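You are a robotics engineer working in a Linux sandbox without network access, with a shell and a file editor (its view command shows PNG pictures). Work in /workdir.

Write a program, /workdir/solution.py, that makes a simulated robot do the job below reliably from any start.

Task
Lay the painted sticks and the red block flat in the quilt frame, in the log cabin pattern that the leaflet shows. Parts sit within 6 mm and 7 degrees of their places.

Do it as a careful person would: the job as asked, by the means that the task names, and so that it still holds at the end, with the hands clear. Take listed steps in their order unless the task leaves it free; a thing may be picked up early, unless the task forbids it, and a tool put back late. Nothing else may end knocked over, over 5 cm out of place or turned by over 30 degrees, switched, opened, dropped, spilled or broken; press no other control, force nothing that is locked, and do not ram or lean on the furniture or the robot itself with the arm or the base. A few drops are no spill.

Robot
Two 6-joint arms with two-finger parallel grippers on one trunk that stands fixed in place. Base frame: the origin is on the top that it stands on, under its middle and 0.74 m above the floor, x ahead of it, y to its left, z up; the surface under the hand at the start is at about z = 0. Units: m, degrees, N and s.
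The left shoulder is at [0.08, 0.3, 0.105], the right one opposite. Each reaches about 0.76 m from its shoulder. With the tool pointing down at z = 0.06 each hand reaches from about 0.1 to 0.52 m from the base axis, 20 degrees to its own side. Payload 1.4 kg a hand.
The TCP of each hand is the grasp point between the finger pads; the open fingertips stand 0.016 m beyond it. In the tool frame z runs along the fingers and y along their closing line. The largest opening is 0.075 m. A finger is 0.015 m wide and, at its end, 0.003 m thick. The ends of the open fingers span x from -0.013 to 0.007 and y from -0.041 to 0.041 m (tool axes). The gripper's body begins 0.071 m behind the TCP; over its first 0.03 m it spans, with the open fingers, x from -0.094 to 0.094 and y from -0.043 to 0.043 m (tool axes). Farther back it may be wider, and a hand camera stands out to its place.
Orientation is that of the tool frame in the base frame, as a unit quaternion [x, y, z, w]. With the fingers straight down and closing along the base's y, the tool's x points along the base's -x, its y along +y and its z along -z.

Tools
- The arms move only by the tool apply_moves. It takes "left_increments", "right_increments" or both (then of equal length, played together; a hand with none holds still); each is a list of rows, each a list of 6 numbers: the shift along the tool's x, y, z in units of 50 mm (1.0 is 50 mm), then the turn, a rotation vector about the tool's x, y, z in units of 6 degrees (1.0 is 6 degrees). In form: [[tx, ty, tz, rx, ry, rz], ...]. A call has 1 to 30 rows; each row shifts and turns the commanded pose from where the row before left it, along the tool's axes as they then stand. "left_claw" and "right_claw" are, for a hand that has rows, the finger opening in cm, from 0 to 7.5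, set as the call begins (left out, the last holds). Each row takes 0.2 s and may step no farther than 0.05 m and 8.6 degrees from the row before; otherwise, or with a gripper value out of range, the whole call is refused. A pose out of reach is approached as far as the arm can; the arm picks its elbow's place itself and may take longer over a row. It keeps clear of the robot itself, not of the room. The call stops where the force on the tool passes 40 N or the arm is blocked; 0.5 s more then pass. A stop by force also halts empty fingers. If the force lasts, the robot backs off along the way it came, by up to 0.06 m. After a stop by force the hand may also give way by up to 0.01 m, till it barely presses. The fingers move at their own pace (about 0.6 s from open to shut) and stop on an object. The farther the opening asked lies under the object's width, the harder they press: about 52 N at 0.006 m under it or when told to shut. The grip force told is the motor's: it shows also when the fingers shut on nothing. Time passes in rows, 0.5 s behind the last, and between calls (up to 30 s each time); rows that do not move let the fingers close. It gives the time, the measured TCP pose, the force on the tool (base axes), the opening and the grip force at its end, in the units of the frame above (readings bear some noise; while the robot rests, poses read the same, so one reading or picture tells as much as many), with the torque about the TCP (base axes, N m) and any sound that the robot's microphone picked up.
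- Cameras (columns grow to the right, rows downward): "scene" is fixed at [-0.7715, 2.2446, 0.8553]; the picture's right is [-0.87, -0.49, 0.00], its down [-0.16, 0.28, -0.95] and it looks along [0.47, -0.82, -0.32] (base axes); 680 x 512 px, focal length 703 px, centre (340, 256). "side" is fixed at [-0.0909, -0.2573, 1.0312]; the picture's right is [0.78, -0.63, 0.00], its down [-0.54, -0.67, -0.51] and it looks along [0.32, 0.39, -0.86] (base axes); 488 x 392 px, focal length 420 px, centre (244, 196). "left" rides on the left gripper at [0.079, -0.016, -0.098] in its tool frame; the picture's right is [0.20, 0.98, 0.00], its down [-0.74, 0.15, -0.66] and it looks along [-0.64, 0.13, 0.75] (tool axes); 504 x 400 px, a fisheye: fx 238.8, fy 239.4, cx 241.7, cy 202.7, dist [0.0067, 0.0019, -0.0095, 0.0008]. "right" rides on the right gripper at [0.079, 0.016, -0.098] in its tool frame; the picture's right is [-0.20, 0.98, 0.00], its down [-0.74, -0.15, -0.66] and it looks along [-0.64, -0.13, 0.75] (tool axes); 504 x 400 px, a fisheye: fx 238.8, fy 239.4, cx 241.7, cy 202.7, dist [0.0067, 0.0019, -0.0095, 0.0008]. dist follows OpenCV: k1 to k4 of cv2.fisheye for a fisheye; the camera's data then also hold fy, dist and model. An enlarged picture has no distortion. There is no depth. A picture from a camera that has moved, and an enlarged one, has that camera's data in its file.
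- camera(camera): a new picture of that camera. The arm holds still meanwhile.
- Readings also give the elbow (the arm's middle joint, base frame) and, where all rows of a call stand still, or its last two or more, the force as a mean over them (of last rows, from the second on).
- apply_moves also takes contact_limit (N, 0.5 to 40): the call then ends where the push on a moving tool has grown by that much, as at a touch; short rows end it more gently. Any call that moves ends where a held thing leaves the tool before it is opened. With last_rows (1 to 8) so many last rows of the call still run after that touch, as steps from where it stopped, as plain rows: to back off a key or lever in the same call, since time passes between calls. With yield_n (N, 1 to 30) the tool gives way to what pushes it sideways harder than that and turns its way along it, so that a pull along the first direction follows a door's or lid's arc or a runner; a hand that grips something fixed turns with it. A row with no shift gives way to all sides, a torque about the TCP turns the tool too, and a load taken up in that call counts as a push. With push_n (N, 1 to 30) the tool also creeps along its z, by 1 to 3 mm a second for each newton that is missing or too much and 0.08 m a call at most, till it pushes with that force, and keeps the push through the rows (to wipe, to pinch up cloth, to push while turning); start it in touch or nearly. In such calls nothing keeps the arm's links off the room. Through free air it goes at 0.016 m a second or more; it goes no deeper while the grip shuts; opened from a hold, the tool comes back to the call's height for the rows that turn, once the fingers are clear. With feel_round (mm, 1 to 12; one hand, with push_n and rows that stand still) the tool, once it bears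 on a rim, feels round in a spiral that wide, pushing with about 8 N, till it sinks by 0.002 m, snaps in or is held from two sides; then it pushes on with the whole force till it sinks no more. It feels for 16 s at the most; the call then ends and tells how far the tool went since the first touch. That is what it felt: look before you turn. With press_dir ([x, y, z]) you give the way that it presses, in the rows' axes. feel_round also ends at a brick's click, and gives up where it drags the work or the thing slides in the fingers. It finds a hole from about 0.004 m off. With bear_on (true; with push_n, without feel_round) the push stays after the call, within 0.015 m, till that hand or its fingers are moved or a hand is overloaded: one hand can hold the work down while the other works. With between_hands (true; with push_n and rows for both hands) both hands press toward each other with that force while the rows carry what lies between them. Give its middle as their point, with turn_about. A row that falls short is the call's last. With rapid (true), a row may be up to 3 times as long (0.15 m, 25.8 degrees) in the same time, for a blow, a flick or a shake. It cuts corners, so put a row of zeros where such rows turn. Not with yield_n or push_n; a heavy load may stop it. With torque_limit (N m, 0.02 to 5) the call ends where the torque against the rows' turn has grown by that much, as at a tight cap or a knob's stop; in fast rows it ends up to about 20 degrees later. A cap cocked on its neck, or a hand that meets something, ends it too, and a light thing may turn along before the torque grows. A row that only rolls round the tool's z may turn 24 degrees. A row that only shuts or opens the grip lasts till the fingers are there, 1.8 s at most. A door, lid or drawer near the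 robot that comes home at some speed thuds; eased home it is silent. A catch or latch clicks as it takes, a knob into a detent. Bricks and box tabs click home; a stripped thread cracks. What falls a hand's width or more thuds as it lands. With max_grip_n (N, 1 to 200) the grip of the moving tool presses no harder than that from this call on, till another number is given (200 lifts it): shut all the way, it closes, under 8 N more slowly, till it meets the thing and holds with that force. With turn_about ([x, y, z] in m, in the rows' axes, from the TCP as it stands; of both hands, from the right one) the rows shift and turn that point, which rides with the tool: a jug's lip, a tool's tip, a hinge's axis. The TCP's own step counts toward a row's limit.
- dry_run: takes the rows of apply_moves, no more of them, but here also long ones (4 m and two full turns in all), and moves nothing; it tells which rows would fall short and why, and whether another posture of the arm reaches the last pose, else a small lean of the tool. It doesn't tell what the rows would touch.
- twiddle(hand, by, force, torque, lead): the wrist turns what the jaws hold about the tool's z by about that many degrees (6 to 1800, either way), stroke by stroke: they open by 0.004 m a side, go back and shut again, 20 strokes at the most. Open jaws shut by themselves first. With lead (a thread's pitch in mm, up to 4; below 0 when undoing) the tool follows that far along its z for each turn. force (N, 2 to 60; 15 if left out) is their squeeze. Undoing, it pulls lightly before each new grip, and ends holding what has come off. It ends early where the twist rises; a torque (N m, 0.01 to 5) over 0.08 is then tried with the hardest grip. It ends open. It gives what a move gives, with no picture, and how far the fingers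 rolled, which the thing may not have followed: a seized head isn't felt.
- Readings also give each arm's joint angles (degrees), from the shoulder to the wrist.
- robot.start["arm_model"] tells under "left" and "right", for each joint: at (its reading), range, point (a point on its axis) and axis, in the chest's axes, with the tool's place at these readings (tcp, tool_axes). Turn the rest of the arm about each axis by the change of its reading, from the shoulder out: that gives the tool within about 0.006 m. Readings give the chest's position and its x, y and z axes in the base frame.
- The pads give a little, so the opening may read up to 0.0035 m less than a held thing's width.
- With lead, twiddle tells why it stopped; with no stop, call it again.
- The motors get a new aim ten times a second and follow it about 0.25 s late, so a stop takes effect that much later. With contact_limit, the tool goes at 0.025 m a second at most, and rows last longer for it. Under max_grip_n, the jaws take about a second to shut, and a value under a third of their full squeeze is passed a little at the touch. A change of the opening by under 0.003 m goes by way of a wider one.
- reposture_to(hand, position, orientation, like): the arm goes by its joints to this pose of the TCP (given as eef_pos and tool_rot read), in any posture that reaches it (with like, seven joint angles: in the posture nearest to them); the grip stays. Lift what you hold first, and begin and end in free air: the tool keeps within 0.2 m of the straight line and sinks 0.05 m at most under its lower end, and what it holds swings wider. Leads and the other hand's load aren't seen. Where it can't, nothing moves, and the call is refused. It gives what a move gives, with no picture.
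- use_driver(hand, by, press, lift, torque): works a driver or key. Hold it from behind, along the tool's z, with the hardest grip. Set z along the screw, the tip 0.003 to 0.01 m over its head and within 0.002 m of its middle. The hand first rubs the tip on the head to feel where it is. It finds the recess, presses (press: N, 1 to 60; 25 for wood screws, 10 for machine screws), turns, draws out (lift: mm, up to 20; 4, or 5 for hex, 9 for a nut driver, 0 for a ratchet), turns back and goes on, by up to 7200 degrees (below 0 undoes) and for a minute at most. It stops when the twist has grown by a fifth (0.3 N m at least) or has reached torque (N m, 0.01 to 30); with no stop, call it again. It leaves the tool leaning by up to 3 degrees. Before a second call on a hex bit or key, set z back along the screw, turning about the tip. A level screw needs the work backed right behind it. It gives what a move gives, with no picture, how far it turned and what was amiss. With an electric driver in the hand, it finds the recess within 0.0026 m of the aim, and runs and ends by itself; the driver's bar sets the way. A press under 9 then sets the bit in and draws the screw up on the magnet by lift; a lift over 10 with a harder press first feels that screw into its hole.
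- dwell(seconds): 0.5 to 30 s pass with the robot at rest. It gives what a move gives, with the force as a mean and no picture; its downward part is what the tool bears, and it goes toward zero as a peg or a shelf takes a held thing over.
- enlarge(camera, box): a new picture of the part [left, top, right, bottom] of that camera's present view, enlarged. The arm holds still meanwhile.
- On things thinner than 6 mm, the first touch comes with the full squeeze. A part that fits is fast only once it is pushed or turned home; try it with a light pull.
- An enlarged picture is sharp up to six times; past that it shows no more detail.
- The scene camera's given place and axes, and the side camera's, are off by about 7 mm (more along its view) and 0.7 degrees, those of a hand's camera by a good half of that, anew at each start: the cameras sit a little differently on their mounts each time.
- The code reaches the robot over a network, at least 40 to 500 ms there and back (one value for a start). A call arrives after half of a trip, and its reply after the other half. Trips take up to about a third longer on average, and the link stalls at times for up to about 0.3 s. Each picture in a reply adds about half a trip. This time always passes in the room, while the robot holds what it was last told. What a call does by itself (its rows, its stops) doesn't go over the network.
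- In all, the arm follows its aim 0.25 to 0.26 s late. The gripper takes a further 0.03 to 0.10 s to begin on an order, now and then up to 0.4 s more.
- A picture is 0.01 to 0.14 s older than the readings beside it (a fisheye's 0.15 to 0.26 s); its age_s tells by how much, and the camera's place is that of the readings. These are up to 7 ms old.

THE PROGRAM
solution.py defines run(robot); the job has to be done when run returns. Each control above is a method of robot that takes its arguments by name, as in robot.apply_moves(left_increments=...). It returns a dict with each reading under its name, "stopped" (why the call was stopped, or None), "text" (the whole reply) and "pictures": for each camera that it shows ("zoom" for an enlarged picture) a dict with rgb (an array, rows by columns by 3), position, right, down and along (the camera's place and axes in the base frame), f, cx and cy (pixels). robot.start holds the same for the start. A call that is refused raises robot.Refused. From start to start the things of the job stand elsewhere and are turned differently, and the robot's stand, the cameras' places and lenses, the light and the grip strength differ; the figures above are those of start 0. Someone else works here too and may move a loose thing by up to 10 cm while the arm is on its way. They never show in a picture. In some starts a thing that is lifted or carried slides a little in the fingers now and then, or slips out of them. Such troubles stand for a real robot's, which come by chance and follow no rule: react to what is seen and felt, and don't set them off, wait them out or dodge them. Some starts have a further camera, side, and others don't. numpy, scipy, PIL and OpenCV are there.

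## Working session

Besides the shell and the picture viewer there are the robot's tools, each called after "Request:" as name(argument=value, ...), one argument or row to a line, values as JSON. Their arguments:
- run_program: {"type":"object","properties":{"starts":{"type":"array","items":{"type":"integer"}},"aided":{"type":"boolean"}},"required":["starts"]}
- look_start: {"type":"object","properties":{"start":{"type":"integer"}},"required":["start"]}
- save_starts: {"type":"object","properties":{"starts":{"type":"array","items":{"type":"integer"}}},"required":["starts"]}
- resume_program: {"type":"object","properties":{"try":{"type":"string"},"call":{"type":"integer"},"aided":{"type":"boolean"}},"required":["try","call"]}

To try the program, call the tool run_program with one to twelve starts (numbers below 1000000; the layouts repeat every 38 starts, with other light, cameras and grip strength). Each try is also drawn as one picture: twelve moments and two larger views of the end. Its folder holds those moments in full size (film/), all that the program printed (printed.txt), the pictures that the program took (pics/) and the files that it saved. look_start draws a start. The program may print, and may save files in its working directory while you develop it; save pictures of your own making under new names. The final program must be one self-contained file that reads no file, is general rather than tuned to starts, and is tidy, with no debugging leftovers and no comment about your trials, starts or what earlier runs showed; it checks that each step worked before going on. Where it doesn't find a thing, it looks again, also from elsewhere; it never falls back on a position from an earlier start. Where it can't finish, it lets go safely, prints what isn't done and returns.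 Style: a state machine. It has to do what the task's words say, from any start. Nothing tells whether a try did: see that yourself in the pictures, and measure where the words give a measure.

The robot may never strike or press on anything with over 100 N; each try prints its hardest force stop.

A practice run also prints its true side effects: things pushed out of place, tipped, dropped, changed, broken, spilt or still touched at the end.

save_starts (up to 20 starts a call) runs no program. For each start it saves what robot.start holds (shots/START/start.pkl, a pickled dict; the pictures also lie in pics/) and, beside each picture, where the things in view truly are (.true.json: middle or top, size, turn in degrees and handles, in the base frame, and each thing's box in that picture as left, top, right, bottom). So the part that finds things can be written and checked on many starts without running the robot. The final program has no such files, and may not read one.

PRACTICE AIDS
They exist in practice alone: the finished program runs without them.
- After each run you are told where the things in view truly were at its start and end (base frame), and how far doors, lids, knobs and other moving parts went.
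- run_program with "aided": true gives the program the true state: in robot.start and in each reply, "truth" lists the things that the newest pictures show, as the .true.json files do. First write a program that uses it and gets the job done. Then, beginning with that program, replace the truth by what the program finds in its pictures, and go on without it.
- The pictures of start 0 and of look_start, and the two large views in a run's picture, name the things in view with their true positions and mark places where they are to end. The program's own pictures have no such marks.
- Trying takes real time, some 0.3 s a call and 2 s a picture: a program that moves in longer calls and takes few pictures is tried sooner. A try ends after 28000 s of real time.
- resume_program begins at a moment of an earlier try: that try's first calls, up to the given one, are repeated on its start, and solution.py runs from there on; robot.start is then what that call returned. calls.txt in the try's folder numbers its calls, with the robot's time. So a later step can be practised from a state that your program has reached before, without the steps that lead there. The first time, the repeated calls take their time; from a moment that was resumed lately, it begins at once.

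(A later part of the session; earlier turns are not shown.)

```bash
cd /workdir; cat src/p40_vision.py src/p50_calibration.py
```

```text
# --------------------------------------------------------------------------- vision

def tone(colours):
    """Hue and brightness in a space where paints lie about one unit of noise wide."""
    lifted = np.asarray(colours, np.float32) + 0.06
    total = lifted.sum(-1)
    return np.stack([20 * (lifted[..., 0] - lifted[..., 2]) / total,
                     50 * lifted[..., 1] / total, 3.2 * np.log(total)], -1)


TONES = {paint: tone(colour) for paint, colour in PAINTS.items()}


def likeness(tones, outline):
    """How much tones look like an outline's paint; a silhouette takes in its shaded sides."""
    gaps = tones - TONES[outline.paint]
    if outline.depth:
        gaps[..., 2] -= np.clip(gaps[..., 2], -1.8, 0.3)
        gaps[..., :2] *= 0.8
    return np.exp(-0.5 * (gaps ** 2).sum(-1))


def sample(image, pixels):
    """Values between the pixels; NaN outside the picture."""
    return cv2.remap(image, pixels.astype(np.float32), None, cv2.INTER_LINEAR,
                     borderMode=cv2.BORDER_CONSTANT, borderValue=(np.nan,) * 4)


def blocked(points, eye, solids):
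    """Which points one of the boxes hides from the eye."""
    if not solids:
        return np.zeros(len(points), bool)
    poses, halves = (np.array(column)[:, None] for column in zip(*solids))
    start = (points - poses[..., :3, 3]) @ poses[:, 0, :3, :3]
    way = (eye - points) @ poses[:, 0, :3, :3] + 1e-9
    near, far = (-halves - start) / way, (halves - start) / way
    enter, leave = np.minimum(near, far).max(-1), np.maximum(near, far).min(-1)
    return ((np.maximum(enter, 0) < leave) & (enter < 1)).any(0)


class Lens:
    """A hand camera's fisheye."""

    def __init__(self, data):
        self.focal = np.array([data["f"], data.get("fy", data["f"])])
        self.centre = np.array([data["cx"], data["cy"]]) - 0.5
        self.bend = np.r_[np.array(data["dist"])[::-1], 1.0]
        rows, columns = data["rgb"].shape[:2]
        self.all_rays = self.rays(np.stack(np.meshgrid(np.arange(columns), np.arange(rows)), -1))

    def project(self, points):
        radius = np.hypot(points[..., 0], points[..., 1]) + 1e-12
        angle = np.minimum(np.arctan2(radius, points[..., 2]), 1.5)
        scale = angle * np.polyval(self.bend, angle ** 2) / radius
        return points[..., :2] * scale[..., None] * self.focal + self.centre

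    def rays(self, pixels):
        flat = (pixels - self.centre) / self.focal
        angle = radius = np.linalg.norm(flat, axis=-1, keepdims=True) + 1e-12
        for _ in range(4):
            angle = radius / np.polyval(self.bend, angle ** 2)
        return np.concatenate([flat * np.sin(angle) / radius, np.cos(angle)], -1)


@dataclass
class Fit:
    """Where a thing appears to be, and how well the picture bears that out."""

    pose: np.ndarray
    weight: np.ndarray
    pull: np.ndarray
    visible: np.ndarray
    support: np.ndarray
    strain: float

    def good(self, sides=3, share=0.7):
        found = (self.visible > 0.25) & (self.support > 0.5 * self.visible)
        return (np.any(found.reshape(-1, 4).sum(1) >= sides) and self.strain < 5
                and self.support.sum() >= share * self.visible.sum())

    def firm(self):
        """Whether the edges that were found fix the thing's place and heading on the table."""
        level = self.weight[np.ix_([0, 1, 5], [0, 1, 5])] * np.outer(*[(0.3 * MM, 0.3 * MM, 0.2 * DEG)] * 2)
        return (np.linalg.eigvalsh(level).min() > 1 and self.strain < 5
                and self.support.sum() >= 0.65 * self.visible.sum())


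class Picture:
    """A hand camera's picture in the table's light, with the gripper blanked out."""

    def __init__(self, rgb, lens, camera, hidden):
        self.lens, self.camera = lens, camera
        colours = cv2.GaussianBlur(rgb.astype(np.float32), (0, 0), 0.5)
        colours[hidden] = np.nan
        self.colours = colours / self.table_grey(colours)
        self.tones = tone(self.colours)
        self.labels = None

    def table_grey(self, colours):
        spots = colours[::5, ::5].reshape(-1, 3)
        rays = self.lens.all_rays[::5, ::5].reshape(-1, 3) @ self.camera[:3, :3].T
        level = spots.mean(1)
        grey = (rays[:, 2] < -0.25) & (level > 60) & (np.ptp(spots, axis=1) < 0.16 * level)
        grey &= 2 * spots[:, 1] < 1.045 * (spots[:, 0] + spots[:, 2])
        return np.median(spots[grey], 0) if grey.sum() > 40 else np.full(3, 140, np.float32)

    def project(self, points):
        return self.lens.project((points - self.camera[:3, 3]) @ self.camera[:3, :3])

    def blobs(self, paint, height):
        """Borders of the patches of one paint, laid on the level plane at this height."""
        if self.labels is None:
            gaps = [((self.tones - known) ** 2).sum(-1) for known in TONES.values()]
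            self.labels = np.where(np.min(gaps, 0) < 6, np.argmin(gaps, 0), -1)
        mask = (self.labels == list(TONES).index(paint)).astype(np.uint8)
        mask = cv2.morphologyEx(mask, cv2.MORPH_OPEN, np.ones((3, 3)))
        for contour in cv2.findContours(mask, cv2.RETR_EXTERNAL, cv2.CHAIN_APPROX_NONE)[0]:
            rays = self.lens.all_rays[contour[:, 0, 1], contour[:, 0, 0]] @ self.camera[:3, :3].T
            rays = rays[rays[:, 2] < -0.2]
            if len(rays) >= 20:
                yield self.camera[:2, 3] + rays[:, :2] * (height - self.camera[2, 3]) / rays[:, 2:]

    def agreement(self, thing, poses, margin):
        """For each pose, how well the paints lie just inside the outlines and not outside."""
        total = 0.0
        for outline in thing.outlines:
            points = outline.seen_from((inv(poses) @ self.camera)[:, :3, 3])[:, ::2]
            inside, outside = (
                likeness(sample(self.tones, self.project(carry(poses, points + step * outline.normals[::2]))), outline)
                for step in (-margin, margin))
            total = total + np.nan_to_num(inside - outside - 0.1).mean(-1)
        return total / len(thing.outlines)

    def guesses(self, thing, height, margin):
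        """Poses that set one of the thing's outlines into a corner of a patch of its paint."""
        turns = turn(2, np.arange(0, thing.period - 1e-6, 4 * DEG))
        for outline in [each for each in thing.outlines if each.centred]:
            for blob in self.blobs(outline.paint, height + outline.z):
                local = blob @ turns[:, :2, :2]
                low, high = local.min(1) + outline.half, local.max(1) - outline.half
                fitting = np.flatnonzero((high - low > -0.6 * outline.half).all(1))
                if len(fitting) and np.ptp(local, axis=1).max() < 8 * outline.half.max():
                    xs, ys = np.stack([low, (low + high) / 2, high])[:, fitting].transpose(2, 0, 1)
                    poses = (turns[fitting] @ shift(xs[:, None], ys[None], height)).reshape(-1, 4, 4)
                    scores = self.agreement(thing, poses, margin)
                    yield scores.max(), poses[scores.argmax()]

    def edges(self, outline, pose, radius):
        """Offsets in pixels from the outline's points to the edges found, with their slopes."""
        local = outline.seen_from((inv(pose) @ self.camera)[:3, 3])
        points = carry(pose, local)
        pixels = self.project(points)
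        slopes = np.stack([self.project(points + 1e-5 * axis) - pixels for axis in pose[:3, :3].T], -1) / 1e-5
        along = np.einsum("nij,nj->ni", slopes, np.cross(outline.normals, (0, 0, 1)))
        across = along[:, ::-1] * (1, -1) / (np.linalg.norm(along, axis=1, keepdims=True) + 1e-9)
        slopes = np.einsum("ni,nij->nj", across, slopes)
        outward = np.sign((slopes * outline.normals).sum(1))[:, None]
        step = 1.0 if radius > 3 else 0.5
        steps = np.arange(-radius - 4 * step, radius + 4.5 * step, step)
        line = pixels[:, None] + steps[:, None] * (across * outward)[:, None]
        like = likeness(sample(self.tones, line), outline)
        inside, outside = (like[:, :-8] + like[:, 1:-7]) / 2, (like[:, 8:] + like[:, 7:-1]) / 2
        if radius > 3:
            score = (like[:, 2:-6] + inside - like[:, 6:-2] - outside) / 2
            least = 0.12
        else:
            colours = sample(self.colours, line)
            score = np.linalg.norm(colours[:, 5:-3] - colours[:, 3:-5], axis=-1) * (inside > 0.03)
            least = 0.05
        steps, rows = steps[4:-4], np.arange(len(points))
        visible = np.isfinite(inside + outside)[:, len(steps) // 2]
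        best = np.nan_to_num(score * (1 - 0.3 * (steps / radius) ** 2)).argmax(1).clip(1, len(steps) - 2)
        before, peak, after = (score[rows, best + k] for k in (-1, 0, 1))
        part = 0.5 * (before - after) / np.minimum(before - 2 * peak + after, -1e-6)
        offsets = np.where((peak > least) & (np.abs(part) < 1), steps[best] + step * part, np.nan)
        slopes = slopes * outward
        return offsets, np.hstack([slopes, np.cross(local, slopes)]), visible

    def fit(self, thing, guess, spread, reach, solids=()):
        """Draw the outlines onto the picture's edges, from a guess with this spread (6 values)."""
        prior = np.diag(1 / np.asarray(spread, float) ** 2)
        sides = np.concatenate([line.sides + 4 * k for k, line in enumerate(thing.outlines)])
        normals = np.vstack([line.normals for line in thing.outlines])
        radii = [round(reach * 0.65 ** k) for k in (0, 0, 1, 2, 3, 4, 5) if reach * 0.65 ** k > 3.5]
        pose = guess
        for radius in radii + [3, 2, 2]:
            found = [self.edges(outline, pose, radius) for outline in thing.outlines]
            offsets, slopes, visible = (np.concatenate(column) for column in zip(*found))
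            if radius > 2:
                eye = self.camera[:3, 3]
                points = np.vstack([line.seen_from((inv(pose) @ self.camera)[:3, 3]) for line in thing.outlines])
                inner, outer = (carry(pose, points + step * normals + (0, 0, 1.5 * MM)) for step in (-1.5 * MM, 1.5 * MM))
                own = thing.solids(pose) if len(thing.boxes) > 1 else []
                hidden = blocked(inner, eye, [*solids, *own]) | blocked(outer, eye, solids)
            visible &= ~hidden
            used = visible & np.isfinite(offsets)
            offsets, slopes, drift = offsets[used], slopes[used], to_vector(inv(guess) @ pose)
            scale = radius / 4 if radius > 2 else 0.35
            noise = scale ** 2 * (1 + 0.1 * np.bincount(sides[used])[sides[used]])
            change = np.zeros(6)
            for wide in (3, 2, 1.5, 1, 1):
                trust = 1 / (1 + ((offsets - slopes @ change) / (wide * scale)) ** 2) / noise
                weight = slopes.T @ (slopes * trust[:, None])
                change = np.linalg.solve(weight + prior, slopes.T @ (trust * offsets) - prior @ drift)
            pose = pose @ from_vector(change)
        misses = offsets - slopes @ change
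        count = np.bincount(sides)
        return Fit(pose, weight, slopes.T @ (trust * misses), np.bincount(sides, visible) / count,
                   np.bincount(sides[used], np.abs(misses) < 1, len(count)) / count,
                   np.abs((drift + change) / spread)[2:5].max())


def find_leaflet(shots):
    """The stand whose slanted face shows two rows of coloured panels within a plain margin."""
    up, across = grid([0.012, 0.03, 0.07, 0.112, 0.128, 0.144, 0.158, 0.19, 0.23, 0.243, 0.28, 0.34],
                      np.outer([-1, 1], [0.05, 0.14, 0.178, 0.189, 0.199, 0.21, 0.25]).ravel())
    printed = (np.abs(across) < 0.195) & ((np.abs(up - 0.07) < 0.05) | (np.abs(up - 0.195) < 0.045))
    points = carry(LEAFLET_SLANT, np.c_[up, across, 0 * up])
    views = []
    for shot in shots:
        picture = shot.picture()
        coloured = np.minimum(np.linalg.norm(picture.tones[..., :2] - TONES["grey"][:2], axis=-1), 1)
        views.append((picture.lens, inv(picture.camera), cv2.blur(coloured, (3, 3))))
    best, spans = np.array([0.55, 0.0, 0.0]), np.array([0.15, 0.6, 12 * DEG])
    for counts in [(9, 31, 3), (7, 7, 7), (7, 7, 5)]:
        places = best + np.stack(grid(*[np.linspace(-1, 1, count) for count in counts]), -1) * spans
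        total, count = 0.0, 0.1
        for lens, to_camera, coloured in views:
            seen = sample(coloured, lens.project(carry(to_camera @ flat_pose(*places.T), points)))
            total, count = total + np.nan_to_num(seen), count + np.isfinite(seen)
        scores = (total / count) @ np.where(printed, 1 / printed.sum(), -1 / (~printed).sum())
        best, spans = places[scores.argmax()], 2 * spans / (np.array(counts) - 1)
    return make_leaflet(flat_pose(*best)) if scores.max() > 0.25 else None


def find_trays(shots):
    """The large green rectangles in a view from above that is pieced together from the pictures."""
    cell, corner = 3 * MM, np.array([0.0, -1.0])
    places = corner + cell * np.stack(np.meshgrid(np.arange(250), np.arange(667)), -1)
    points = np.dstack([places, np.full(places.shape[:2], TRAY_TOP - 3 * MM)])
    votes = np.zeros(places.shape[:2])
    for shot in shots:
        picture = shot.picture()
        warmth, green, _ = np.moveaxis(sample(picture.tones, picture.project(points)) - TONES["grey"], -1, 0)
        weight = picture.camera[2, 3] ** 4 / ((points - picture.camera[:3, 3]) ** 2).sum(-1) ** 4
        plain = (np.abs(warmth) < 1.2) & (np.abs(green) < 2.2)
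        votes += np.where(plain, weight * np.clip(green - 0.6, -0.5, 0.5), 0)
    mask = cv2.morphologyEx((votes > 0).astype(np.uint8), cv2.MORPH_OPEN, np.ones((3, 3)))
    trays = []
    for contour in cv2.findContours(mask, cv2.RETR_EXTERNAL, cv2.CHAIN_APPROX_NONE)[0]:
        centre, size, angle = cv2.minAreaRect(contour)
        if min(size) * cell > 0.15:
            trays.append(make_tray(flat_pose(*corner + cell * np.array(centre), angle * DEG), cell * (np.array(size) / 2 - 1)))
    return trays


# --------------------------------------------------------------------------- calibration

# One finger in tool axes, from its inner face outward, and the housing behind both.
FINGER = MM * np.array([(7, 0, 16), (-5, 0, 16), (7, 3, 16), (-5, 3, 16), (10, 7, -13), (-30, 7, -13),
                        (14, 22, -52), (-30, 22, -52), (14, 0, -66), (-30, 0, -66), (14, 22, -66)])
HOUSING = MM * np.stack(grid((-20, 24), (-52, 0, 52), (-60, -150)), -1)
FINGER_APEX = MM * np.array([5.3, 1.7, 13.2])


def both_fingers(points, opening):
    return (points + (0, opening / 2, 0)) * np.array([[(1, -1, 1)], [(1, 1, 1)]])


@dataclass
class Shot:
    """A picture with the arm's readings, each joint's last direction, the finger opening,
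    and the boxes of the robot that may hide things."""

    model: "ArmModel"
    rgb: np.ndarray
    readings: np.ndarray
    trend: np.ndarray
    opening: float
    screens: list

    def picture(self):
        model = self.model
        camera = model.tool(self.readings, self.trend) @ model.mount()
        return Picture(self.rgb, model.lens, camera, model.blind_spot(self.opening))


class ArmModel:
    """Where an arm's tool and camera truly are, given its motors' readings."""

    ZEROS, MOUNT, SAG, PLAY, STAND = np.split(np.arange(29), [6, 12, 18, 24])
    USUAL = np.r_[np.zeros(12), DEG * np.array([0, 0.04, 0.04, 0.3, 0.45, 0]),
                  DEG * np.array([0.14, 0.04, 0.03, 0.03, 0.06, 0.14]), 0, 0, -3.5 * MM, 0, -0.85 * DEG]
    SPREAD = np.r_[DEG * np.array([0.7, 0.6, 1.2, 2.2, 2.2, 2.4]), [2.5 * MM] * 3, [0.3 * DEG] * 3,
                   DEG * np.array([0.01, 0.05, 0.2, 0.2, 0.3, 0.01]), [0.07 * DEG] * 6,
                   MM * np.array([7, 3, 2.5]), [0.25 * DEG] * 2]

    def __init__(self, start, hand):
        data = start["pictures"][hand]
        self.kinematics, self.lens = Kinematics(start, hand), Lens(data)
        camera = make_pose(data["position"], np.c_[data["right"], data["down"], data["along"]])
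        self.given_mount = inv(self.kinematics.forward(self.kinematics.read(start, hand))) @ camera
        self.errors = self.USUAL.copy()
        self.fingertips = None
        rows, columns = data["rgb"].shape[:2]
        self.size = rows, columns
        self.border = self.lens.all_rays[..., 2] < np.cos(61 * DEG)

    def stand(self, errors):
        ahead, left, lift, roll, pitch = np.moveaxis(errors[..., self.STAND], -1, 0)
        x, y = self.kinematics.base
        return shift(x + ahead, y + left, lift) @ turn(0, roll) @ turn(1, pitch) @ shift(-x, -y)

    def slack(self, joints, trend, errors):
        return (errors[..., self.ZEROS] + errors[..., self.SAG] * self.kinematics.load(joints)
                - errors[..., self.PLAY] * trend)

    def tool(self, readings, trend=0.0, errors=None):
        errors = self.errors if errors is None else errors
        return self.stand(errors) @ self.kinematics.forward(readings + self.slack(readings, trend, errors))

    def mount(self, errors=None):
        return self.given_mount @ from_vector((self.errors if errors is None else errors)[..., self.MOUNT])

    def readings_for(self, pose):
        """The readings at which the tool truly has this pose."""
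        joints = self.kinematics.inverse(inv(self.stand(self.errors)) @ pose)
        return joints - self.slack(joints - self.errors[self.ZEROS], 0.0, self.errors)

    def blind_spot(self, opening):
        """The pixels that the gripper may cover, and those outside the lens's circle."""
        mask = np.zeros(self.size, np.uint8)
        for points in (*both_fingers(FINGER, opening), HOUSING):
            pixels = self.lens.project(carry(inv(self.mount()), points))
            cv2.fillConvexPoly(mask, cv2.convexHull(np.round(pixels).astype(np.int32)), 1)
        margin = 7 if self.fingertips else 21
        return (cv2.dilate(mask, np.ones((margin, margin))) > 0) | self.border

    def tip_pixels(self, opening, errors):
        return self.lens.project(carry(inv(self.mount(errors)), both_fingers(FINGER_APEX, opening)[:, 0]))

    def find_fingertips(self, shots):
        """The open fingers are what stays dark in all pictures; note where their tips show."""
        grey = np.percentile([shot.rgb.mean(2) / np.median(shot.rgb) for shot in shots], 70, axis=0)
        offsets = np.stack(np.meshgrid(*[np.arange(-26, 26, 0.25)] * 2), -1)
        opening, tips = shots[-1].opening, []
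        for expected in self.tip_pixels(opening, self.errors):
            patch = sample(grey.astype(np.float32), expected + offsets)
            dark = patch < (patch.min() + np.median(patch[:40])) / 2
            _, labels, stats, _ = cv2.connectedComponentsWithStats(dark.astype(np.uint8))
            finger = offsets[labels == 1 + stats[1:, cv2.CC_STAT_AREA].argmax()]
            tips.append(expected + finger[finger[:, 1] < finger[:, 1].min() + 1].mean(0))
        self.fingertips = opening, np.array(tips)


class Sighting:
    """A flat-lying thing as one shot shows it, with the weight that each direction deserves."""

    NOISE = np.diag(np.r_[[0.3 * MM] * 3, [0.07 * DEG] * 3] ** 2)
    VAGUE = np.diag(np.r_[[30 * MM] * 3, [15 * DEG] * 3] ** -2.0)

    def __init__(self, thing, shot, picture, fit, height, score):
        self.thing, self.shot, self.pose, self.height = thing, shot, fit.pose, height
        self.range = np.linalg.norm(fit.pose[:3, 3] - picture.camera[:3, 3])
        self.score, self.merit = score, score / self.range ** 2
        self.seen = inv(picture.camera) @ fit.pose
        covariance = np.linalg.inv(fit.weight + self.VAGUE)
        self.bias = covariance @ fit.pull
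        lever = np.eye(6)
        lever[:3, 3:] = np.cross(np.eye(3), inv(self.seen)[:3, 3])
        self.root = np.linalg.cholesky(np.linalg.inv(covariance + lever @ self.NOISE @ lever.T)).T


def calibrate(models, sightings):
    """Solve the arms' errors: things lie flat, and mostly stay put from one sighting to the next."""
    size, count = len(ArmModel.USUAL), len(sightings)
    first = size * len(models)
    heights = np.array([each.height for each in sightings])
    seen, bias, root = (np.array([getattr(each, key) for each in sightings]) for key in ("seen", "bias", "root"))
    poses = np.array([each.shot.model.tool(each.shot.readings, each.shot.trend) @ each.shot.model.mount()
                      for each in sightings]) @ seen
    places = np.c_[poses[:, :2, 3], yaw_of(poses)]
    links, last = [], {}
    for index, each in enumerate(sightings):
        if each.thing in last:
            links.append((last[each.thing], index))
        last[each.thing] = index
    nudges = 1e-5 * np.eye(size + 4, size + 3, -1)[:, None]
    for tolerance in (300, 100, 30, 15, 8, 5, 4, 4):
        normal, gradient = np.zeros((first + 3 * count,) * 2), np.zeros(first + 3 * count)

        def add(columns, slope, miss, limit=np.inf):
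            trust = 1 / (1 + miss @ miss / limit ** 2) ** 2
            normal[np.ix_(columns, columns)] += trust * slope.T @ slope + 1e-3 * np.eye(len(columns))
            gradient[columns] += trust * slope.T @ miss

        for number, model in enumerate(models):
            own = number * size + np.arange(size)
            errors = model.errors + nudges[..., :size]
            add(own, np.diag(1 / model.SPREAD), (model.errors - model.USUAL) / model.SPREAD)
            if model.fingertips:
                opening, tips = model.fingertips
                misses = (model.tip_pixels(opening, errors[:size + 1, 0]) - tips).reshape(-1, 4) / 0.5
                add(own, (misses[1:] - misses[0]).T / 1e-5, misses[0])
            mine = [index for index, each in enumerate(sightings) if each.shot.model is model]
            if not mine:
                continue
            readings, trends = (np.array([getattr(sightings[index].shot, key) for index in mine])
                                for key in ("readings", "trend"))
            cameras = model.tool(readings, trends, errors) @ model.mount(errors)
            flat = flat_pose(*np.moveaxis(places[mine] + nudges[..., size:], -1, 0), heights[mine])
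            misses = np.einsum("nij,pnj->npi", root[mine], to_vector(inv(cameras @ seen[mine]) @ flat) - bias[mine])
            for index, miss in zip(mine, misses):
                add(np.r_[own, first + 3 * index + np.arange(3)], (miss[1:] - miss[0]).T / 1e-5, miss[0], 2 * tolerance)
        for before, after in links:
            scale = 1 / np.array([0.3 * MM, 0.3 * MM, 0.2 * DEG])
            moved = places[after] - places[before]
            moved[2] = wrap(moved[2], sightings[after].thing.period)
            add(first + np.add.outer([3 * before, 3 * after], np.arange(3)).ravel(),
                np.hstack([np.diag(-scale), np.diag(scale)]), moved * scale, tolerance)
        change = -np.linalg.solve(normal, gradient)
        for model, errors in zip(models, change[:first].reshape(-1, size)):
            model.errors = model.errors + errors
        places += change[first:].reshape(-1, 3)
    for each, place in zip(sightings, places):
        each.pose = flat_pose(*place, each.height)
```

```bash
cd /workdir; cat src/p60_arm.py src/p70_world.py src/p75_scout.py
```

```text
# --------------------------------------------------------------------------- arm control

OPEN, SHUT = 75 * MM, 0.0
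TIP = 16 * MM


class Trouble(Exception):
    """A step did not go as planned."""


def subdivide(corners, count):
    """The polyline through the corners, with this many steps to each leg."""
    steps = np.linspace(0, len(corners) - 1, (len(corners) - 1) * count + 1)
    return np.stack([np.interp(steps, np.arange(len(corners)), column) for column in corners.T], -1)


class Arm:
    """One arm: where it is, what it holds, and how it is moved."""

    # How far each joint's friction keeps it behind its command, going down and going up.
    LAG = DEG * np.array([(-0.25, -0.55, -0.72, -0.3, -0.32, -0.39), (0.36, 0.55, 0.42, 0.52, 0.48, 0.36)])
    ROW_UNITS = np.r_[[50 * MM] * 3, [6 * DEG] * 3]

    def __init__(self, robot, hand):
        self.robot, self.hand = robot, hand
        self.model = ArmModel(robot.start, hand)
        self.kinematics = self.model.kinematics
        self.trend = np.zeros(6)
        self.held = self.hold = None
        self.note(robot.start)
        self.aim = self.readings

    @property
    def tool(self):
        return self.model.tool(self.readings, self.trend)

    def note(self, reply):
        self.readings = self.kinematics.read(reply, self.hand)
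        self.opening = reply[f"{self.hand}_finger_gap"]

    def anchor(self):
        """Make the commanded pose the one that the arm has now."""
        self.aim = self.readings
        pose = self.kinematics.forward(self.aim)
        self.note(self.robot.reposture_to(hand=self.hand, position=pose[:3, 3].tolist(),
                                          orientation=Rotation.from_matrix(pose[:3, :3]).as_quat().tolist()))

    def steps(self, path):
        poses = self.kinematics.forward(path)
        return to_vector(inv(poses[:-1]) @ poses[1:])

    def rows(self, aims):
        return {f"{self.hand}_increments": (self.steps(np.vstack([self.aim, aims])) / self.ROW_UNITS).tolist()}

    def send(self, aims, opening=None):
        claw = {} if opening is None else {f"{self.hand}_claw": 100 * float(opening)}
        reply = self.robot.apply_moves(**self.rows(aims), **claw)
        self.note(reply)
        self.aim = self.readings if reply["stopped"] else aims[-1]
        if reply["stopped"]:
            raise Trouble(f"the {self.hand} arm was stopped: {reply['stopped']}")

    def follow(self, waypoints, opening=None, speed=0.17):
        """Go through these joint readings, easing in and out and leading each joint by its lag."""
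        path = subdivide(np.vstack([self.readings, waypoints]), 16)
        if not np.isfinite(path).all():
            raise Trouble(f"a pose is out of the {self.hand} arm's reach")
        steps = self.steps(path)
        effort = np.max([np.linalg.norm(steps[:, :3], axis=1) / (0.2 * speed),
                         np.linalg.norm(steps[:, 3:], axis=1) / (5.4 * DEG),
                         np.abs(np.diff(path, axis=0)).max(1) / (8 * DEG)], 0)
        count = int(effort.sum()) + 4
        pace = np.minimum(np.minimum(np.arange(1, count + 1) / 2, np.arange(count - 0.5, 0, -1) / 3), 1)
        marks = effort.sum() * np.r_[0, np.cumsum(pace) / pace.sum(), 1]
        path = np.stack([np.interp(marks, np.r_[0, np.cumsum(effort)], column) for column in path.T], -1)
        lead, aims = self.aim - self.readings, []
        for change, readings in zip(np.diff(path, axis=0), path[1:]):
            lead = np.clip(lead + 8 * change, *self.LAG)
            self.trend = np.clip(self.trend + change / (0.15 * DEG), -1, 1)
            aims.append(readings + lead)
        for first in range(0, len(aims), 30):
            self.send(np.array(aims[first:first + 30]), None if first else opening)

    def go(self, poses, opening=None, speed=0.05):
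        """Take the tool through these poses; gives what it misses the last by, in base axes."""
        poses = np.reshape(poses, (-1, 4, 4))
        self.follow(self.model.readings_for(poses), opening, speed)
        return self.tool[:3, 3] - poses[-1, :3, 3]

    def settle(self, pose, opening=None, within=1.5 * MM):
        """Bring the tool to a pose in free air, with a second go if the first is not exact."""
        for _ in range(3):
            miss = np.linalg.norm(self.go(pose, opening, 0.1))
            if miss < within:
                return
            opening = None
        if miss > within + 2 * MM:
            raise Trouble(f"the {self.hand} arm stays {miss / MM:.0f} mm off its mark")

    def set_fingers(self, opening):
        self.send(np.tile(self.aim, (2, 1)), opening)

    def allows(self, waypoints):
        """Whether the robot's own guard against touching itself lets the arm go this way."""
        path = subdivide(np.vstack([self.aim, waypoints]), 30 // len(waypoints))
        return "would fall short" not in self.robot.dry_run(**self.rows(path[1:]))["text"]

    def look(self, screens):
        rgb = self.robot.camera(camera=self.hand)["pictures"][self.hand]["rgb"]
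        return Shot(self.model, rgb, self.readings, self.trend, self.opening, screens + self.link_solids()[:1])

    def raised(self, readings, height):
        """The same posture, swung up at the shoulder by about this height."""
        reach = np.linalg.norm(self.kinematics.forward(readings)[..., :2, 3] - self.kinematics.base, axis=-1)
        return readings - np.multiply.outer(height / np.maximum(reach, 0.2), np.eye(6)[1])

    def tucked(self, readings):
        """A posture with the same azimuth and roll that holds the hand high and near the base."""
        pose = shift(*self.kinematics.base) @ shift(0.26, 0, 0.13) @ turn(1, -8 * DEG) @ DOWN
        return np.r_[readings[0], self.kinematics.inverse(pose)[1:5], readings[5]]

    def stand_solids(self):
        place = shift(*self.kinematics.base)
        return [(place, MM * np.array([36, 100, 6])), (place, MM * np.array([36, 38, 140]))]

    def link_solids(self):
        """Boxes round the upper arm, the forearm and the wrist."""
        frames = self.kinematics.frames(self.readings)
        return [(frame @ shift(z=length / 2), np.array([0.04, 0.045, length / 2 + 0.04]))
                for frame, length in zip(frames, self.kinematics.links)]

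    def hand_solids(self):
        return [(self.tool @ shift(z=-0.09), np.array([0.1, 0.05, 0.11]))]


# --------------------------------------------------------------------------- the table

# Points on a finger's skin (from its inner face outward) and on the gripper's body and camera.
FINGER_SKIN = MM * np.array([(x, y, z) for z, back, front, thick in [
    (16, -5, 7, 3), (11, -9, 7.5, 3.7), (6, -14, 8, 4.4), (-2, -21, 9, 5.5), (-13, -30, 10, 7),
    (-32, -30, 12, 14), (-52, -30, 14, 22)] for x in np.linspace(back, front, 4) for y in (0, thick)])
HAND_SKIN = MM * np.vstack([np.stack(grid(*axes), -1) for axes in [
    (np.linspace(-94, 20, 5), (-45, -22, 0, 22, 45), [-71]), ((-94, -37, 20), (-45, 45), (-110, -150)),
    ((68, 100), (-40, -20, 0, 20, 40), [-85]), ([100], (-40, 0, 40), [-130])]])
FAR = 30 * MM


def distances(points, solids, far=FAR):
    """Each point's distance from the nearest box, negative inside, and no more than far."""
    flat = points.reshape(-1, 3)
    nearest = np.full(len(flat), far)
    low, high = flat.min(0), flat.max(0)
    columns = flat.T.copy()
    for pose, half in solids:
        centre, extent = pose[:3, 3], np.abs(pose[:3, :3]) @ half + far
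        if np.all(centre + extent > low) and np.all(centre - extent < high):
            near = np.flatnonzero(np.abs(columns[1] - centre[1]) < extent[1])
            for axis in (2, 0):
                near = near[np.abs(columns[axis, near] - centre[axis]) < extent[axis]]
            beyond = np.abs((flat[near] - centre) @ pose[:3, :3]) - half
            gap = np.linalg.norm(np.maximum(beyond, 0), axis=1) + np.minimum(beyond.max(1), 0)
            nearest[near] = np.minimum(nearest[near], gap)
    return nearest.reshape(points.shape[:-1])


def spine(part, count=9):
    """Points along the middle of a part; it reaches part.half[1] beyond them."""
    return np.outer(np.linspace(-1, 1, count), (part.half[0] - part.half[1] / 2, 0, 0))


class World:
    """What is known of the table: the things on it and the room that the hands have."""

    def __init__(self, arms):
        self.arms, self.frame, self.parts = arms, make_frame(), make_parts()
        self.trays, self.leaflet, self.laid, self.frame_home = [], None, [], None
        tools = np.array([arm.tool[:3, 3] for arm in arms])
        self.start_area = np.array([tools.min(0), tools.max(0)]) + [(-0.11,), (0.11,)]

    def loose(self):
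        return [part for part in self.parts if part not in self.laid]

    def things(self):
        return [thing for thing in (self.frame, self.leaflet, *self.trays, *self.loose())
                if thing and thing.pose is not None]

    def set_laid(self, parts):
        pose, self.laid, self.frame = self.frame.pose, parts, make_frame(parts)
        self.frame.pose = pose

    def offset(self, part):
        """The part's shift and turn from its slot, in the slot's axes."""
        offset = inv(self.frame.pose @ part.slot) @ part.pose
        return to_vector(offset @ turn(2, wrap(yaw_of(offset), part.period) - yaw_of(offset)))

    def floor(self, points):
        """The height that a part rests on at these points."""
        height = np.zeros(points.shape[:-1])
        for thing, level in [(tray, TRAY_FLOOR) for tray in self.trays] + [(self.frame, FRAME_FLOOR)]:
            if thing.pose is not None:
                height = np.where(thing.covers(points), level, height)
        return height

    def thing_solids(self, *ignored):
        return [solid for thing in self.things() if thing not in ignored for solid in thing.solids()]

    def robot_solids(self, arm):
        """The robot's stands and its other arm."""
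        return [solid for each in self.arms
                for solid in each.stand_solids() + ([] if each is arm else each.link_solids() + each.hand_solids())]

    def solids(self, arm, *ignored):
        """Everything that the arm could touch."""
        return self.thing_solids(arm.held, *ignored) + self.robot_solids(arm)

    def borders(self, points):
        """How far points lie within the area that is known to be open: that round the things."""
        corners = np.vstack([self.start_area] + [
            carry(pose, box_corners(half)) + (0, side, 0) for thing in self.things()
            for pose, half in thing.solids() for side in (-0.14, 0.14)])
        ahead = self.leaflet.pose[0, 3] + 0.2 if self.leaflet else self.start_area[1, 0]
        return np.min([points[..., 2], ahead - points[..., 0], points[..., 1] - corners[:, 1].min(),
                       corners[:, 1].max() - points[..., 1]], 0)

    def clearance(self, arm, readings, opening, *ignored):
        """The least gap between the arm and its surroundings, for each set of joint readings."""
        tools = arm.model.tool(readings)
        openings = np.broadcast_to(opening, len(readings))[:, None, None]
        fingers = (FINGER_SKIN + openings * (0, 0.5, 0))[:, None] * np.array([[(1, -1, 1)], [(1, 1, 1)]])
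        _, elbow, forearm, wrist, _ = (frame[:, None, :3, 3] for frame in arm.kinematics.frames(readings))
        links = np.hstack([elbow + np.linspace(0, 1, 5)[:, None] * (forearm - elbow), wrist])
        bulges = np.vstack([np.eye(3), -np.eye(3)]) * 0.04
        groups = [(carry(tools, fingers.reshape(len(tools), -1, 3)), 0.0), (carry(tools, HAND_SKIN), 5 * MM),
                  ((links[:, :, None] + bulges).reshape(len(tools), -1, 3), 5 * MM)]
        points = np.hstack([group for group, _ in groups])
        margins = np.concatenate([np.full(group.shape[1], margin) for group, margin in groups])
        return (np.minimum(distances(points, self.solids(arm, *ignored)), self.borders(points)) - margins).min(1)

    def room(self, arm, readings, opening):
        """The clearance, counting what the arm holds as well."""
        gaps = self.clearance(arm, readings, opening)
        if arm.held:
            load = carry(arm.model.tool(readings) @ arm.hold, spine(arm.held))
            around = np.minimum(distances(load, self.solids(arm), FAR + arm.held.half[1]), self.borders(load))
            gaps = np.minimum(gaps, around.min(1) - arm.held.half[1])
        return gaps

    def route(self, arm, goal, opening):
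        """Waypoints to the goal that keep the arm and its load clear of everything."""
        start, best, most = arm.readings, None, 0.0
        detours = [[[], [arm.raised(end, 0.05)], [arm.raised(end, 0.04), arm.tucked(end)],
                    [arm.raised(end, 0.015), arm.tucked(end)]] for end in (start, goal)]
        for first, last in sorted(itertools.product(range(4), repeat=2), key=sum):
            waypoints = np.array(detours[0][first] + detours[1][last][::-1] + [goal])
            path = subdivide(np.vstack([start, waypoints]), 14)
            gaps = self.room(arm, path, opening)
            tips = arm.model.tool(path)[:, :3, 3]
            ends = [gaps[k] - 2 * MM + 0.15 * np.linalg.norm(tips - tips[k], axis=1) for k in (0, -1)]
            spare = (gaps - np.min(ends + [np.full(len(path), 16 * MM)], 0)).min()
            if spare >= 0:
                return waypoints
            if spare + 12 * MM > most:
                best, most = waypoints, spare + 12 * MM
        if best is None:
            raise Trouble(f"the {arm.hand} arm has no free way")
        return best


# --------------------------------------------------------------------------- finding things

def spread(x, y, z, roll, pitch, yaw):
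    """How unsure a guess is, in mm and degrees."""
    return np.r_[MM * np.array([x, y, z]), DEG * np.array([roll, pitch, yaw])]


def squared(hold):
    """A part's pose in the tool once the pads have centred it and turned it flat against them."""
    side = hold[:3, 1] * np.sign(hold[1, 1])
    out = from_vector(np.r_[0, 0, 0, np.cross(side, (0, 1, 0))]) @ hold
    out[1, 3] = 0.0
    return out


class Scout:
    """Turns pictures into beliefs about where the things are."""

    def __init__(self, world):
        self.world = world

    def sight_frame(self, shot, picture, rough=False):
        """Search the whole picture for the frame."""
        frame = self.world.frame
        guesses = [guess for guess in picture.guesses(frame, 0.0, 6 * MM) if guess[0] > 0.05]
        for score, guess in sorted(guesses, key=lambda guess: -guess[0])[:2]:
            if np.linalg.norm(guess[:3, 3] - picture.camera[:3, 3]) < 0.55 and guess[0, 3] < 0.5:
                doubt, reach = (spread(40, 40, 25, 4, 4, 8), 40) if rough else (spread(20, 20, 3, 0.8, 0.8, 5), 15)
                fit = picture.fit(frame, guess, doubt, reach, shot.screens + self.held_solids())
                if fit.good():
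                    return Sighting(frame, shot, picture, fit, 0.0, score)

    def held_solids(self):
        return [solid for arm in self.world.arms if arm.held for solid in arm.held.solids(arm.tool @ arm.hold)]

    def place_frame(self, pose):
        """Believe in this pose of the frame, keeping the pattern the way round that it was begun."""
        world = self.world
        was = yaw_of(world.frame.pose) if world.laid else 0.0
        world.frame.pose = pose @ turn(2, was + wrap(yaw_of(pose) - was, np.pi / 2) - yaw_of(pose))
        if world.frame_home is None or np.abs(to_vector(inv(world.frame_home) @ world.frame.pose)[:2]).max() > 0.03:
            world.frame_home = world.frame.pose

    def track_frame(self, shot, picture):
        """Refresh the frame's pose; tells whether the picture shows it well enough."""
        world = self.world
        guess = flat_pose(*world.frame.pose[:2, 3], yaw_of(world.frame.pose))
        others = world.thing_solids(world.frame, *[arm.held for arm in world.arms]) + self.held_solids()
        fit = picture.fit(world.frame, guess, spread(6, 6, 2, 0.5, 0.5, 3), 12, shot.screens + others)
        if fit.firm():
            self.place_frame(fit.pose)
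            return True
        sighting = self.sight_frame(shot, picture)
        if sighting:
            self.place_frame(sighting.pose)
        return sighting is not None

    def sight_parts(self, shot, picture, parts):
        """Search the whole picture for parts that lie flat; a patch counts for one part only."""
        world, eye, found = self.world, picture.camera[:3, 3], []
        screens = shot.screens + world.thing_solids(*world.trays, *world.parts)
        for part in parts:
            for score, guess in picture.guesses(part, part.rest + TRAY_FLOOR / 2, 2.5 * MM):
                if score < 0.12 or np.linalg.norm(guess[:3, 3] - eye) > 0.6:
                    continue
                height = part.rest + world.floor(guess[:3, 3])
                guess[:3, 3] += (guess[:3, 3] - eye) * (height - guess[2, 3]) / (guess[2, 3] + part.rest - eye[2])
                guess[2, 3] = height
                fit = picture.fit(part, guess, spread(4, 4, 2.5, 0.6, 0.6, 4), 5, screens)
                if fit.good(4, 0.8):
                    score = picture.agreement(part, fit.pose[None], 2.5 * MM)[0] * fit.support.min()
                    found.append(Sighting(part, shot, picture, fit, height, max(score, 0.01)))
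        return [each for each in found if not any(
            other.score > each.score and other.thing.paint == each.thing.paint
            and other.thing.covers(each.pose[:3, 3], other.pose) for other in found)]

    def believe(self, part):
        """Settle on the place that most of the part's sightings agree on; gives those sightings."""
        if not part.sightings:
            part.pose = None
            return []
        centres = np.array([each.pose[:3, 3] for each in part.sightings])
        agree = np.linalg.norm(centres[:, None] - centres, axis=-1) < 15 * MM
        votes = agree @ [each.merit for each in part.sightings]
        backers = list(itertools.compress(part.sightings, agree[votes.argmax()]))
        part.pose = max(backers, key=lambda each: each.merit).pose
        return backers

    def doubt(self, part):
        """Give up the place believed in."""
        backers = self.believe(part)
        part.sightings = [each for each in part.sightings if each not in backers]
        self.believe(part)

    def scan(self, shot, picture):
        """Note all loose parts that the picture shows; what is seen from close by outweighs the past."""
        held = [arm.held for arm in self.world.arms]
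        found = self.sight_parts(shot, picture, [part for part in self.world.loose() if part not in held])
        for sighting in found:
            for older in sighting.thing.sightings:
                older.merit *= 0.05 if sighting.range < 0.3 else 0.7
            sighting.thing.sightings.append(sighting)
            self.believe(sighting.thing)
        return [sighting.thing for sighting in found]

    def track_part(self, shot, picture, part, guess):
        """Look for the part close to a guess; tells whether it is there."""
        others = shot.screens + self.world.thing_solids(part)
        fit = picture.fit(part, guess, spread(3, 3, 2, 1, 1, 3), 7, others)
        if fit.good(3, 0.75):
            part.pose = fit.pose
        return fit.good(3, 0.75)

    def track_hold(self, arm, picture):
        """Refresh how the held part sits in the fingers; tells whether it shows there."""
        part = arm.held
        for doubt, reach in [(spread(2, 0.7, 0.7, 0.7, 0.4, 0.6), 5), (spread(8, 1.5, 4, 3, 6, 2), 20)]:
            fit = picture.fit(part, arm.tool @ arm.hold, doubt, reach)
            if fit.good(3, 0.75):
                arm.hold = inv(arm.tool) @ fit.pose
                return True
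        return False

    def view_quality(self, arm, readings, points, opening):
        """How well the camera shows each point (columns) from each posture (rows), from 0 to 1."""
        model = arm.model
        cameras = model.tool(readings) @ model.mount()
        pixels = model.lens.project(carry(inv(cameras), points))
        covered = cv2.dilate(model.blind_spot(opening).astype(np.float32), np.ones((9, 9)), borderValue=1)
        rays = cameras[:, None, :3, 3] - points
        ranges = np.linalg.norm(rays, axis=-1)
        return (sample(covered, pixels) < 0.5) * np.minimum(0.25 / ranges, 1) * np.sqrt(np.abs(rays[..., 2]) / ranges)
```

```bash
cd /workdir; cat src/p80_planning.py
```

```text
# --------------------------------------------------------------------------- planning

HOVER = 26 * MM
RELEASE = 7 * MM


def hand_poses(along, heading, pitch, lean, height):
    """Tool poses in a part's axes, with the lowest corner of the shut fingers at this height."""
    height = height + 6 * MM * np.abs(np.sin(pitch)) + 3 * MM * np.abs(np.sin(lean))
    return (shift(along, 0, height) @ turn(2, heading) @ turn(0, lean) @ turn(1, pitch) @ DOWN
            @ shift(0, 0, -TIP))


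def grasps(part, exact):
    """Ways to hold a part, with their costs. Those that are not exact only serve to move it."""
    span = max(part.half[0] - (22 if exact else 10) * MM, 0)
    along, heading, pitch, lean, skew, depth = grid(
        np.linspace(-span, span, 7 if span > 20 * MM else 3 if span else 1),
        np.arange(0, 2 * np.pi, part.period), DEG * np.arange(-45, 46, 7.5),
        *([[0], [0], [7 * MM if part.is_block else 10.5 * MM]] if exact else
          [DEG * np.arange(-18, 19, 9), DEG * np.array([-16, 0, 16]), [7 * MM, 11 * MM]]))
    costs = (along / 0.05) ** 2 + (pitch / 0.5) ** 2 + (lean / 0.2) ** 2 + (skew / 0.2) ** 2 + (depth < 9 * MM)
    depth = depth + (3 * MM + part.half[1] / 2) * np.abs(np.sin(lean))
    return hand_poses(along, heading + skew, pitch, lean, part.half[2] - depth), costs


def insertion(world, part, lead, gap, press=1.0):
    """The part's poses on its way in: one end (a corner of the block) dips in first, slides to
    its wall, and stays pressed to it while the rest comes down."""
    lead = np.r_[lead, 0]
    ends = carry(part.slot, np.outer((1, -1), lead * (part.half + 5 * MM)))
    near, far = np.where(np.abs(ends[:, :2]).max(1) > FRAME_INNER, FRAME_TOP - FRAME_FLOOR - 1 * MM, SECTION)
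    last = 8.5 * MM if part.is_block else -0.5 * MM
    advance, front, back = np.array([
        (-3.6 * MM, near + 10 * MM, far + 18 * MM), (-3.6 * MM, near - 4 * MM, far + 4 * MM),
        (2 * MM * press, near - 4 * MM, far + 4 * MM), (3.5 * MM * press, near - 5 * MM, far - 4 * MM),
        (3.5 * MM * press, last, last)]).T
    slope = np.arcsin((back - front) / (2 * part.half[0]))
    corner = lead * part.half - (0, 0, part.half[2])
    return (world.frame.pose @ part.slot @ shift(*corner) @ shift(advance * lead[0], advance * lead[1] + gap, front)
            @ turn(1, lead[0] * slope) @ turn(0, -lead[1] * slope) @ shift(*-corner))


@dataclass
class Pick:
    """A way to take a part: the tool's pose in the part's axes and the opening to come with."""

    arm: Arm
    grasp: np.ndarray
    opening: float
    direct: bool


class Planner:
    """Chooses among sampled hand poses by reach and clearance; after failures it chooses less strictly."""

    def __init__(self, world):
        self.world, self.random, self.whim = world, np.random.default_rng(0), 0

    def costs(self, arm, poses, opening, *ignored):
        """Dear near a joint's end or an obstacle, infinite where the tool cannot be."""
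        readings = arm.model.readings_for(poses.reshape(-1, 4, 4))
        room = arm.kinematics.room(readings)
        gaps = np.zeros(len(room))
        openings = np.broadcast_to(opening, poses.shape[:-2]).ravel()
        reachable = np.flatnonzero(room > 0)
        for first in range(0, len(reachable), 1000):
            some = reachable[first:first + 1000]
            gaps[some] = self.world.clearance(arm, readings[some], openings[some], *ignored)
        costs = (8 * DEG / (np.abs(room) + 4 * DEG)) ** 2 + (4 * MM / np.maximum(gaps, 0.5 * MM)) ** 2
        return np.where(gaps > 0.7 * MM, costs, np.inf).reshape(poses.shape[:-2])

    def ranked(self, costs, count):
        """Indices of the cheapest finite costs."""
        costs = costs + self.whim * self.random.random(costs.shape)
        order = np.argsort(costs, axis=None)[:count]
        return [np.unravel_index(index, costs.shape) for index in order if np.isfinite(costs.flat[index])]

    def permitted(self, arm, pose):
        """Close to its own base, ask the robot whether the arm may go there."""
        if np.linalg.norm(pose[:2, 3] - arm.kinematics.base) > 0.2:
            return True
        goal = arm.model.readings_for(pose)
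        return arm.allows(np.array([arm.tucked(arm.readings), arm.tucked(goal), arm.raised(goal, HOVER), goal]))

    def pick_costs(self, arm, part, tools):
        """The cost of coming down on the part with each tool pose, and the best opening for it."""
        openings = 2 * part.half[1] + MM * np.array([8, 12, 17])
        liftable = arm.kinematics.room(arm.model.readings_for(shift(z=HOVER) @ tools)) > -2 * DEG
        costs = np.full((len(tools), len(openings)), np.inf)
        costs[liftable] = self.costs(arm, np.repeat(tools[liftable, None], len(openings), 1), openings)
        return costs.min(1), openings[costs.argmin(1)]

    def ways_in(self, part):
        """The end to lead with and the gap to leave at the part's side, with their costs.
        It is cheaper to press towards where the frame stood at first, so that it does not wander."""
        hole = 2 * (FRAME_INNER - SECTION * (self.world.parts.index(part) // 4)) - SECTION
        gaps = [0.0] if part.is_block else [gap for gap in MM * np.array([11, 26, 42]) if gap < hole - 36 * MM or gap < 12 * MM]
        leads = itertools.product((-1, 1), (-1, 1) if part.is_block else (0,))
        astray = (inv(self.world.frame.pose @ part.slot) @ self.world.frame_home @ part.slot)[:2, 3]
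        ways = list(itertools.product(leads, gaps))
        return ways, np.array([60 * gap + 0.5 * (np.dot(lead, astray) < 0) for lead, gap in ways])

    def slot_costs(self, arm, part, held_by):
        """The cost of laying the part, for each way in (rows) and each grasp (columns)."""
        ways, costs = self.ways_in(part)
        stages = np.array([insertion(self.world, part, *way, press=0)[[0, 2, 4]] for way in ways])
        tools = stages[:, :, None] @ held_by
        return costs[:, None] + self.costs(arm, tools, 2 * part.half[1] + RELEASE, part).max(1)

    def way_in(self, arm, part, grasp):
        """The best way in that the robot permits with this grasp, or None."""
        ways, _ = self.ways_in(part)
        for index, _ in self.ranked(self.slot_costs(arm, part, grasp[None]), 6):
            if self.permitted(arm, insertion(self.world, part, *ways[index])[-1] @ grasp):
                return ways[index]

    def direct_pick(self, part):
        """A grasp with which one arm can both take the part and lay it."""
        held_by, base_costs = grasps(part, exact=True)
        costs, openings = zip(*(self.pick_costs(arm, part, part.pose @ held_by) for arm in self.world.arms))
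        costs = np.array(costs) + base_costs
        for arm, row in zip(self.world.arms, costs):
            if np.isfinite(row).any():
                row[np.isfinite(row)] += self.slot_costs(arm, part, held_by[np.isfinite(row)]).min(0)
        for side, index in self.ranked(np.where(costs < 22, costs, np.inf), 8):
            arm, grasp = self.world.arms[side], held_by[index]
            if self.permitted(arm, part.pose @ grasp) and self.way_in(arm, part, grasp):
                return Pick(arm, grasp, openings[side][index], True)

    def relay_pick(self, part):
        """A grasp with which an arm can take the part to a handier spot."""
        held_by, base_costs = grasps(part, exact=False)
        costs, openings = zip(*(self.pick_costs(arm, part, part.pose @ held_by) for arm in self.world.arms))
        for side, index in self.ranked(np.array(costs) + base_costs, 60)[::4]:
            arm, grasp = self.world.arms[side], held_by[index]
            if self.permitted(arm, part.pose @ grasp) and self.spot(arm, part, grasp) is not None:
                return Pick(arm, grasp, openings[side][index], False)

    def spot(self, arm, part, grasp):
        """A free spot where the arm can put the part down, and from which it can then be laid."""
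        world = self.world
        x, y, yaw = grid(np.arange(0.1, 0.5, 0.02), np.arange(-0.45, 0.65, 0.02), DEG * np.arange(0, 360, 15))
        spots = flat_pose(x, y, yaw)
        spots[:, 2, 3] = world.floor(spots[:, :3, 3]) + part.rest
        room = distances(carry(spots, spine(part, 13)), world.solids(arm, part)).min(1) - part.half[1] + 9 * MM
        spots, room = spots[room > 21 * MM], room[room > 21 * MM]
        costs = self.reach_costs(arm, spots @ grasp) + 300 * (FAR - room)
        costs += 3 * np.linalg.norm(spots[:, :2, 3] - world.frame.pose[:2, 3], axis=1)
        spots, costs = spots[np.isfinite(costs)], costs[np.isfinite(costs)]
        held_by, base_costs = grasps(part, exact=True)
        onward = np.full(len(spots), 30.0)
        for other in world.arms:
            laying = self.slot_costs(other, part, held_by).min(0) + base_costs
            for index, in self.ranked(laying, 40)[::3]:
                onward = np.minimum(onward, laying[index] + self.reach_costs(other, spots @ held_by[index]))
        best = np.array(self.ranked(costs + onward, 200), int).ravel()
        costs = (costs + onward)[best] + self.costs(arm, spots[best] @ grasp, 2 * part.half[1] + RELEASE, part)
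        return next((spots[best[index]] for index in self.ranked(costs, 1)), None)

    def reach_costs(self, arm, tools):
        """A quick cost from reach alone, keeping away from the arm's base."""
        room = arm.kinematics.room(arm.model.readings_for(shift(z=HOVER) @ tools))
        free = (room > 2 * DEG) & (np.linalg.norm(tools[:, :2, 3] - arm.kinematics.base, axis=1) > 0.2)
        return np.where(free, (14 * DEG / (np.abs(room) + 4 * DEG)) ** 2, np.inf)

    def shove(self, part, start, end, headings, leans=(0,), ignored=()):
        """An arm and two tool poses that take its shut fingertips from start to end (poses of the tips)."""
        heading, pitch, lean = grid(headings, DEG * np.arange(-45, 46, 15), leans)
        tools = np.array([start, end])[:, None] @ hand_poses(0, heading, pitch, lean, 0)
        costs = np.array([self.costs(arm, tools[0], SHUT, *ignored) + self.costs(arm, tools[1], SHUT, part, *ignored)
                          for arm in self.world.arms]) + (pitch / 0.5) ** 2 + (lean / 0.2) ** 2
        for side, index in self.ranked(costs, 10):
            arm = self.world.arms[side]
            if self.permitted(arm, tools[1, index]):
                return arm, tools[:, index]
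        raise Trouble(f"no hand can push the {part.name}")

    def outlooks(self, arm, count=1500):
        """Sampled postures that hold the camera well above the table and clear of everything."""
        azimuth, out, height, pitch, tilt, roll = self.random.uniform(
            (-105 * DEG, 0.19, 0.1, -40 * DEG, -22 * DEG, -108 * DEG), (105 * DEG, 0.45, 0.27, 10 * DEG, 22 * DEG, 108 * DEG),
            (count, 6)).T
        readings = arm.kinematics.inverse(shift(*arm.kinematics.base) @ turn(2, azimuth) @ shift(out, 0, height)
                                          @ turn(1, pitch) @ turn(0, tilt) @ DOWN @ turn(2, roll))
        readings = readings[arm.kinematics.room(readings) > 2 * DEG]
        return readings[self.world.clearance(arm, readings, OPEN) > 22 * MM]

    def nearby(self, arm, tool, count=300):
        """Sampled postures some way above a tool pose, with what it costs to stray to each."""
        strays = self.random.normal(size=(count, 6)) * self.random.random((count, 1))
        readings = arm.raised(arm.model.readings_for(tool) + strays * DEG * np.array([6, 0, 8, 12, 8, 15]),
                              self.random.uniform(0.04, 0.13, count))
        fine = np.flatnonzero(arm.kinematics.room(readings) > 0)
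        if len(fine):
            fine = fine[self.world.room(arm, readings[fine], arm.opening if arm.held else OPEN) > 15 * MM]
        if not len(fine):
            raise Trouble(f"the {arm.hand} arm has no room to look from")
        return readings[fine], np.linalg.norm(strays[fine], axis=1)
```

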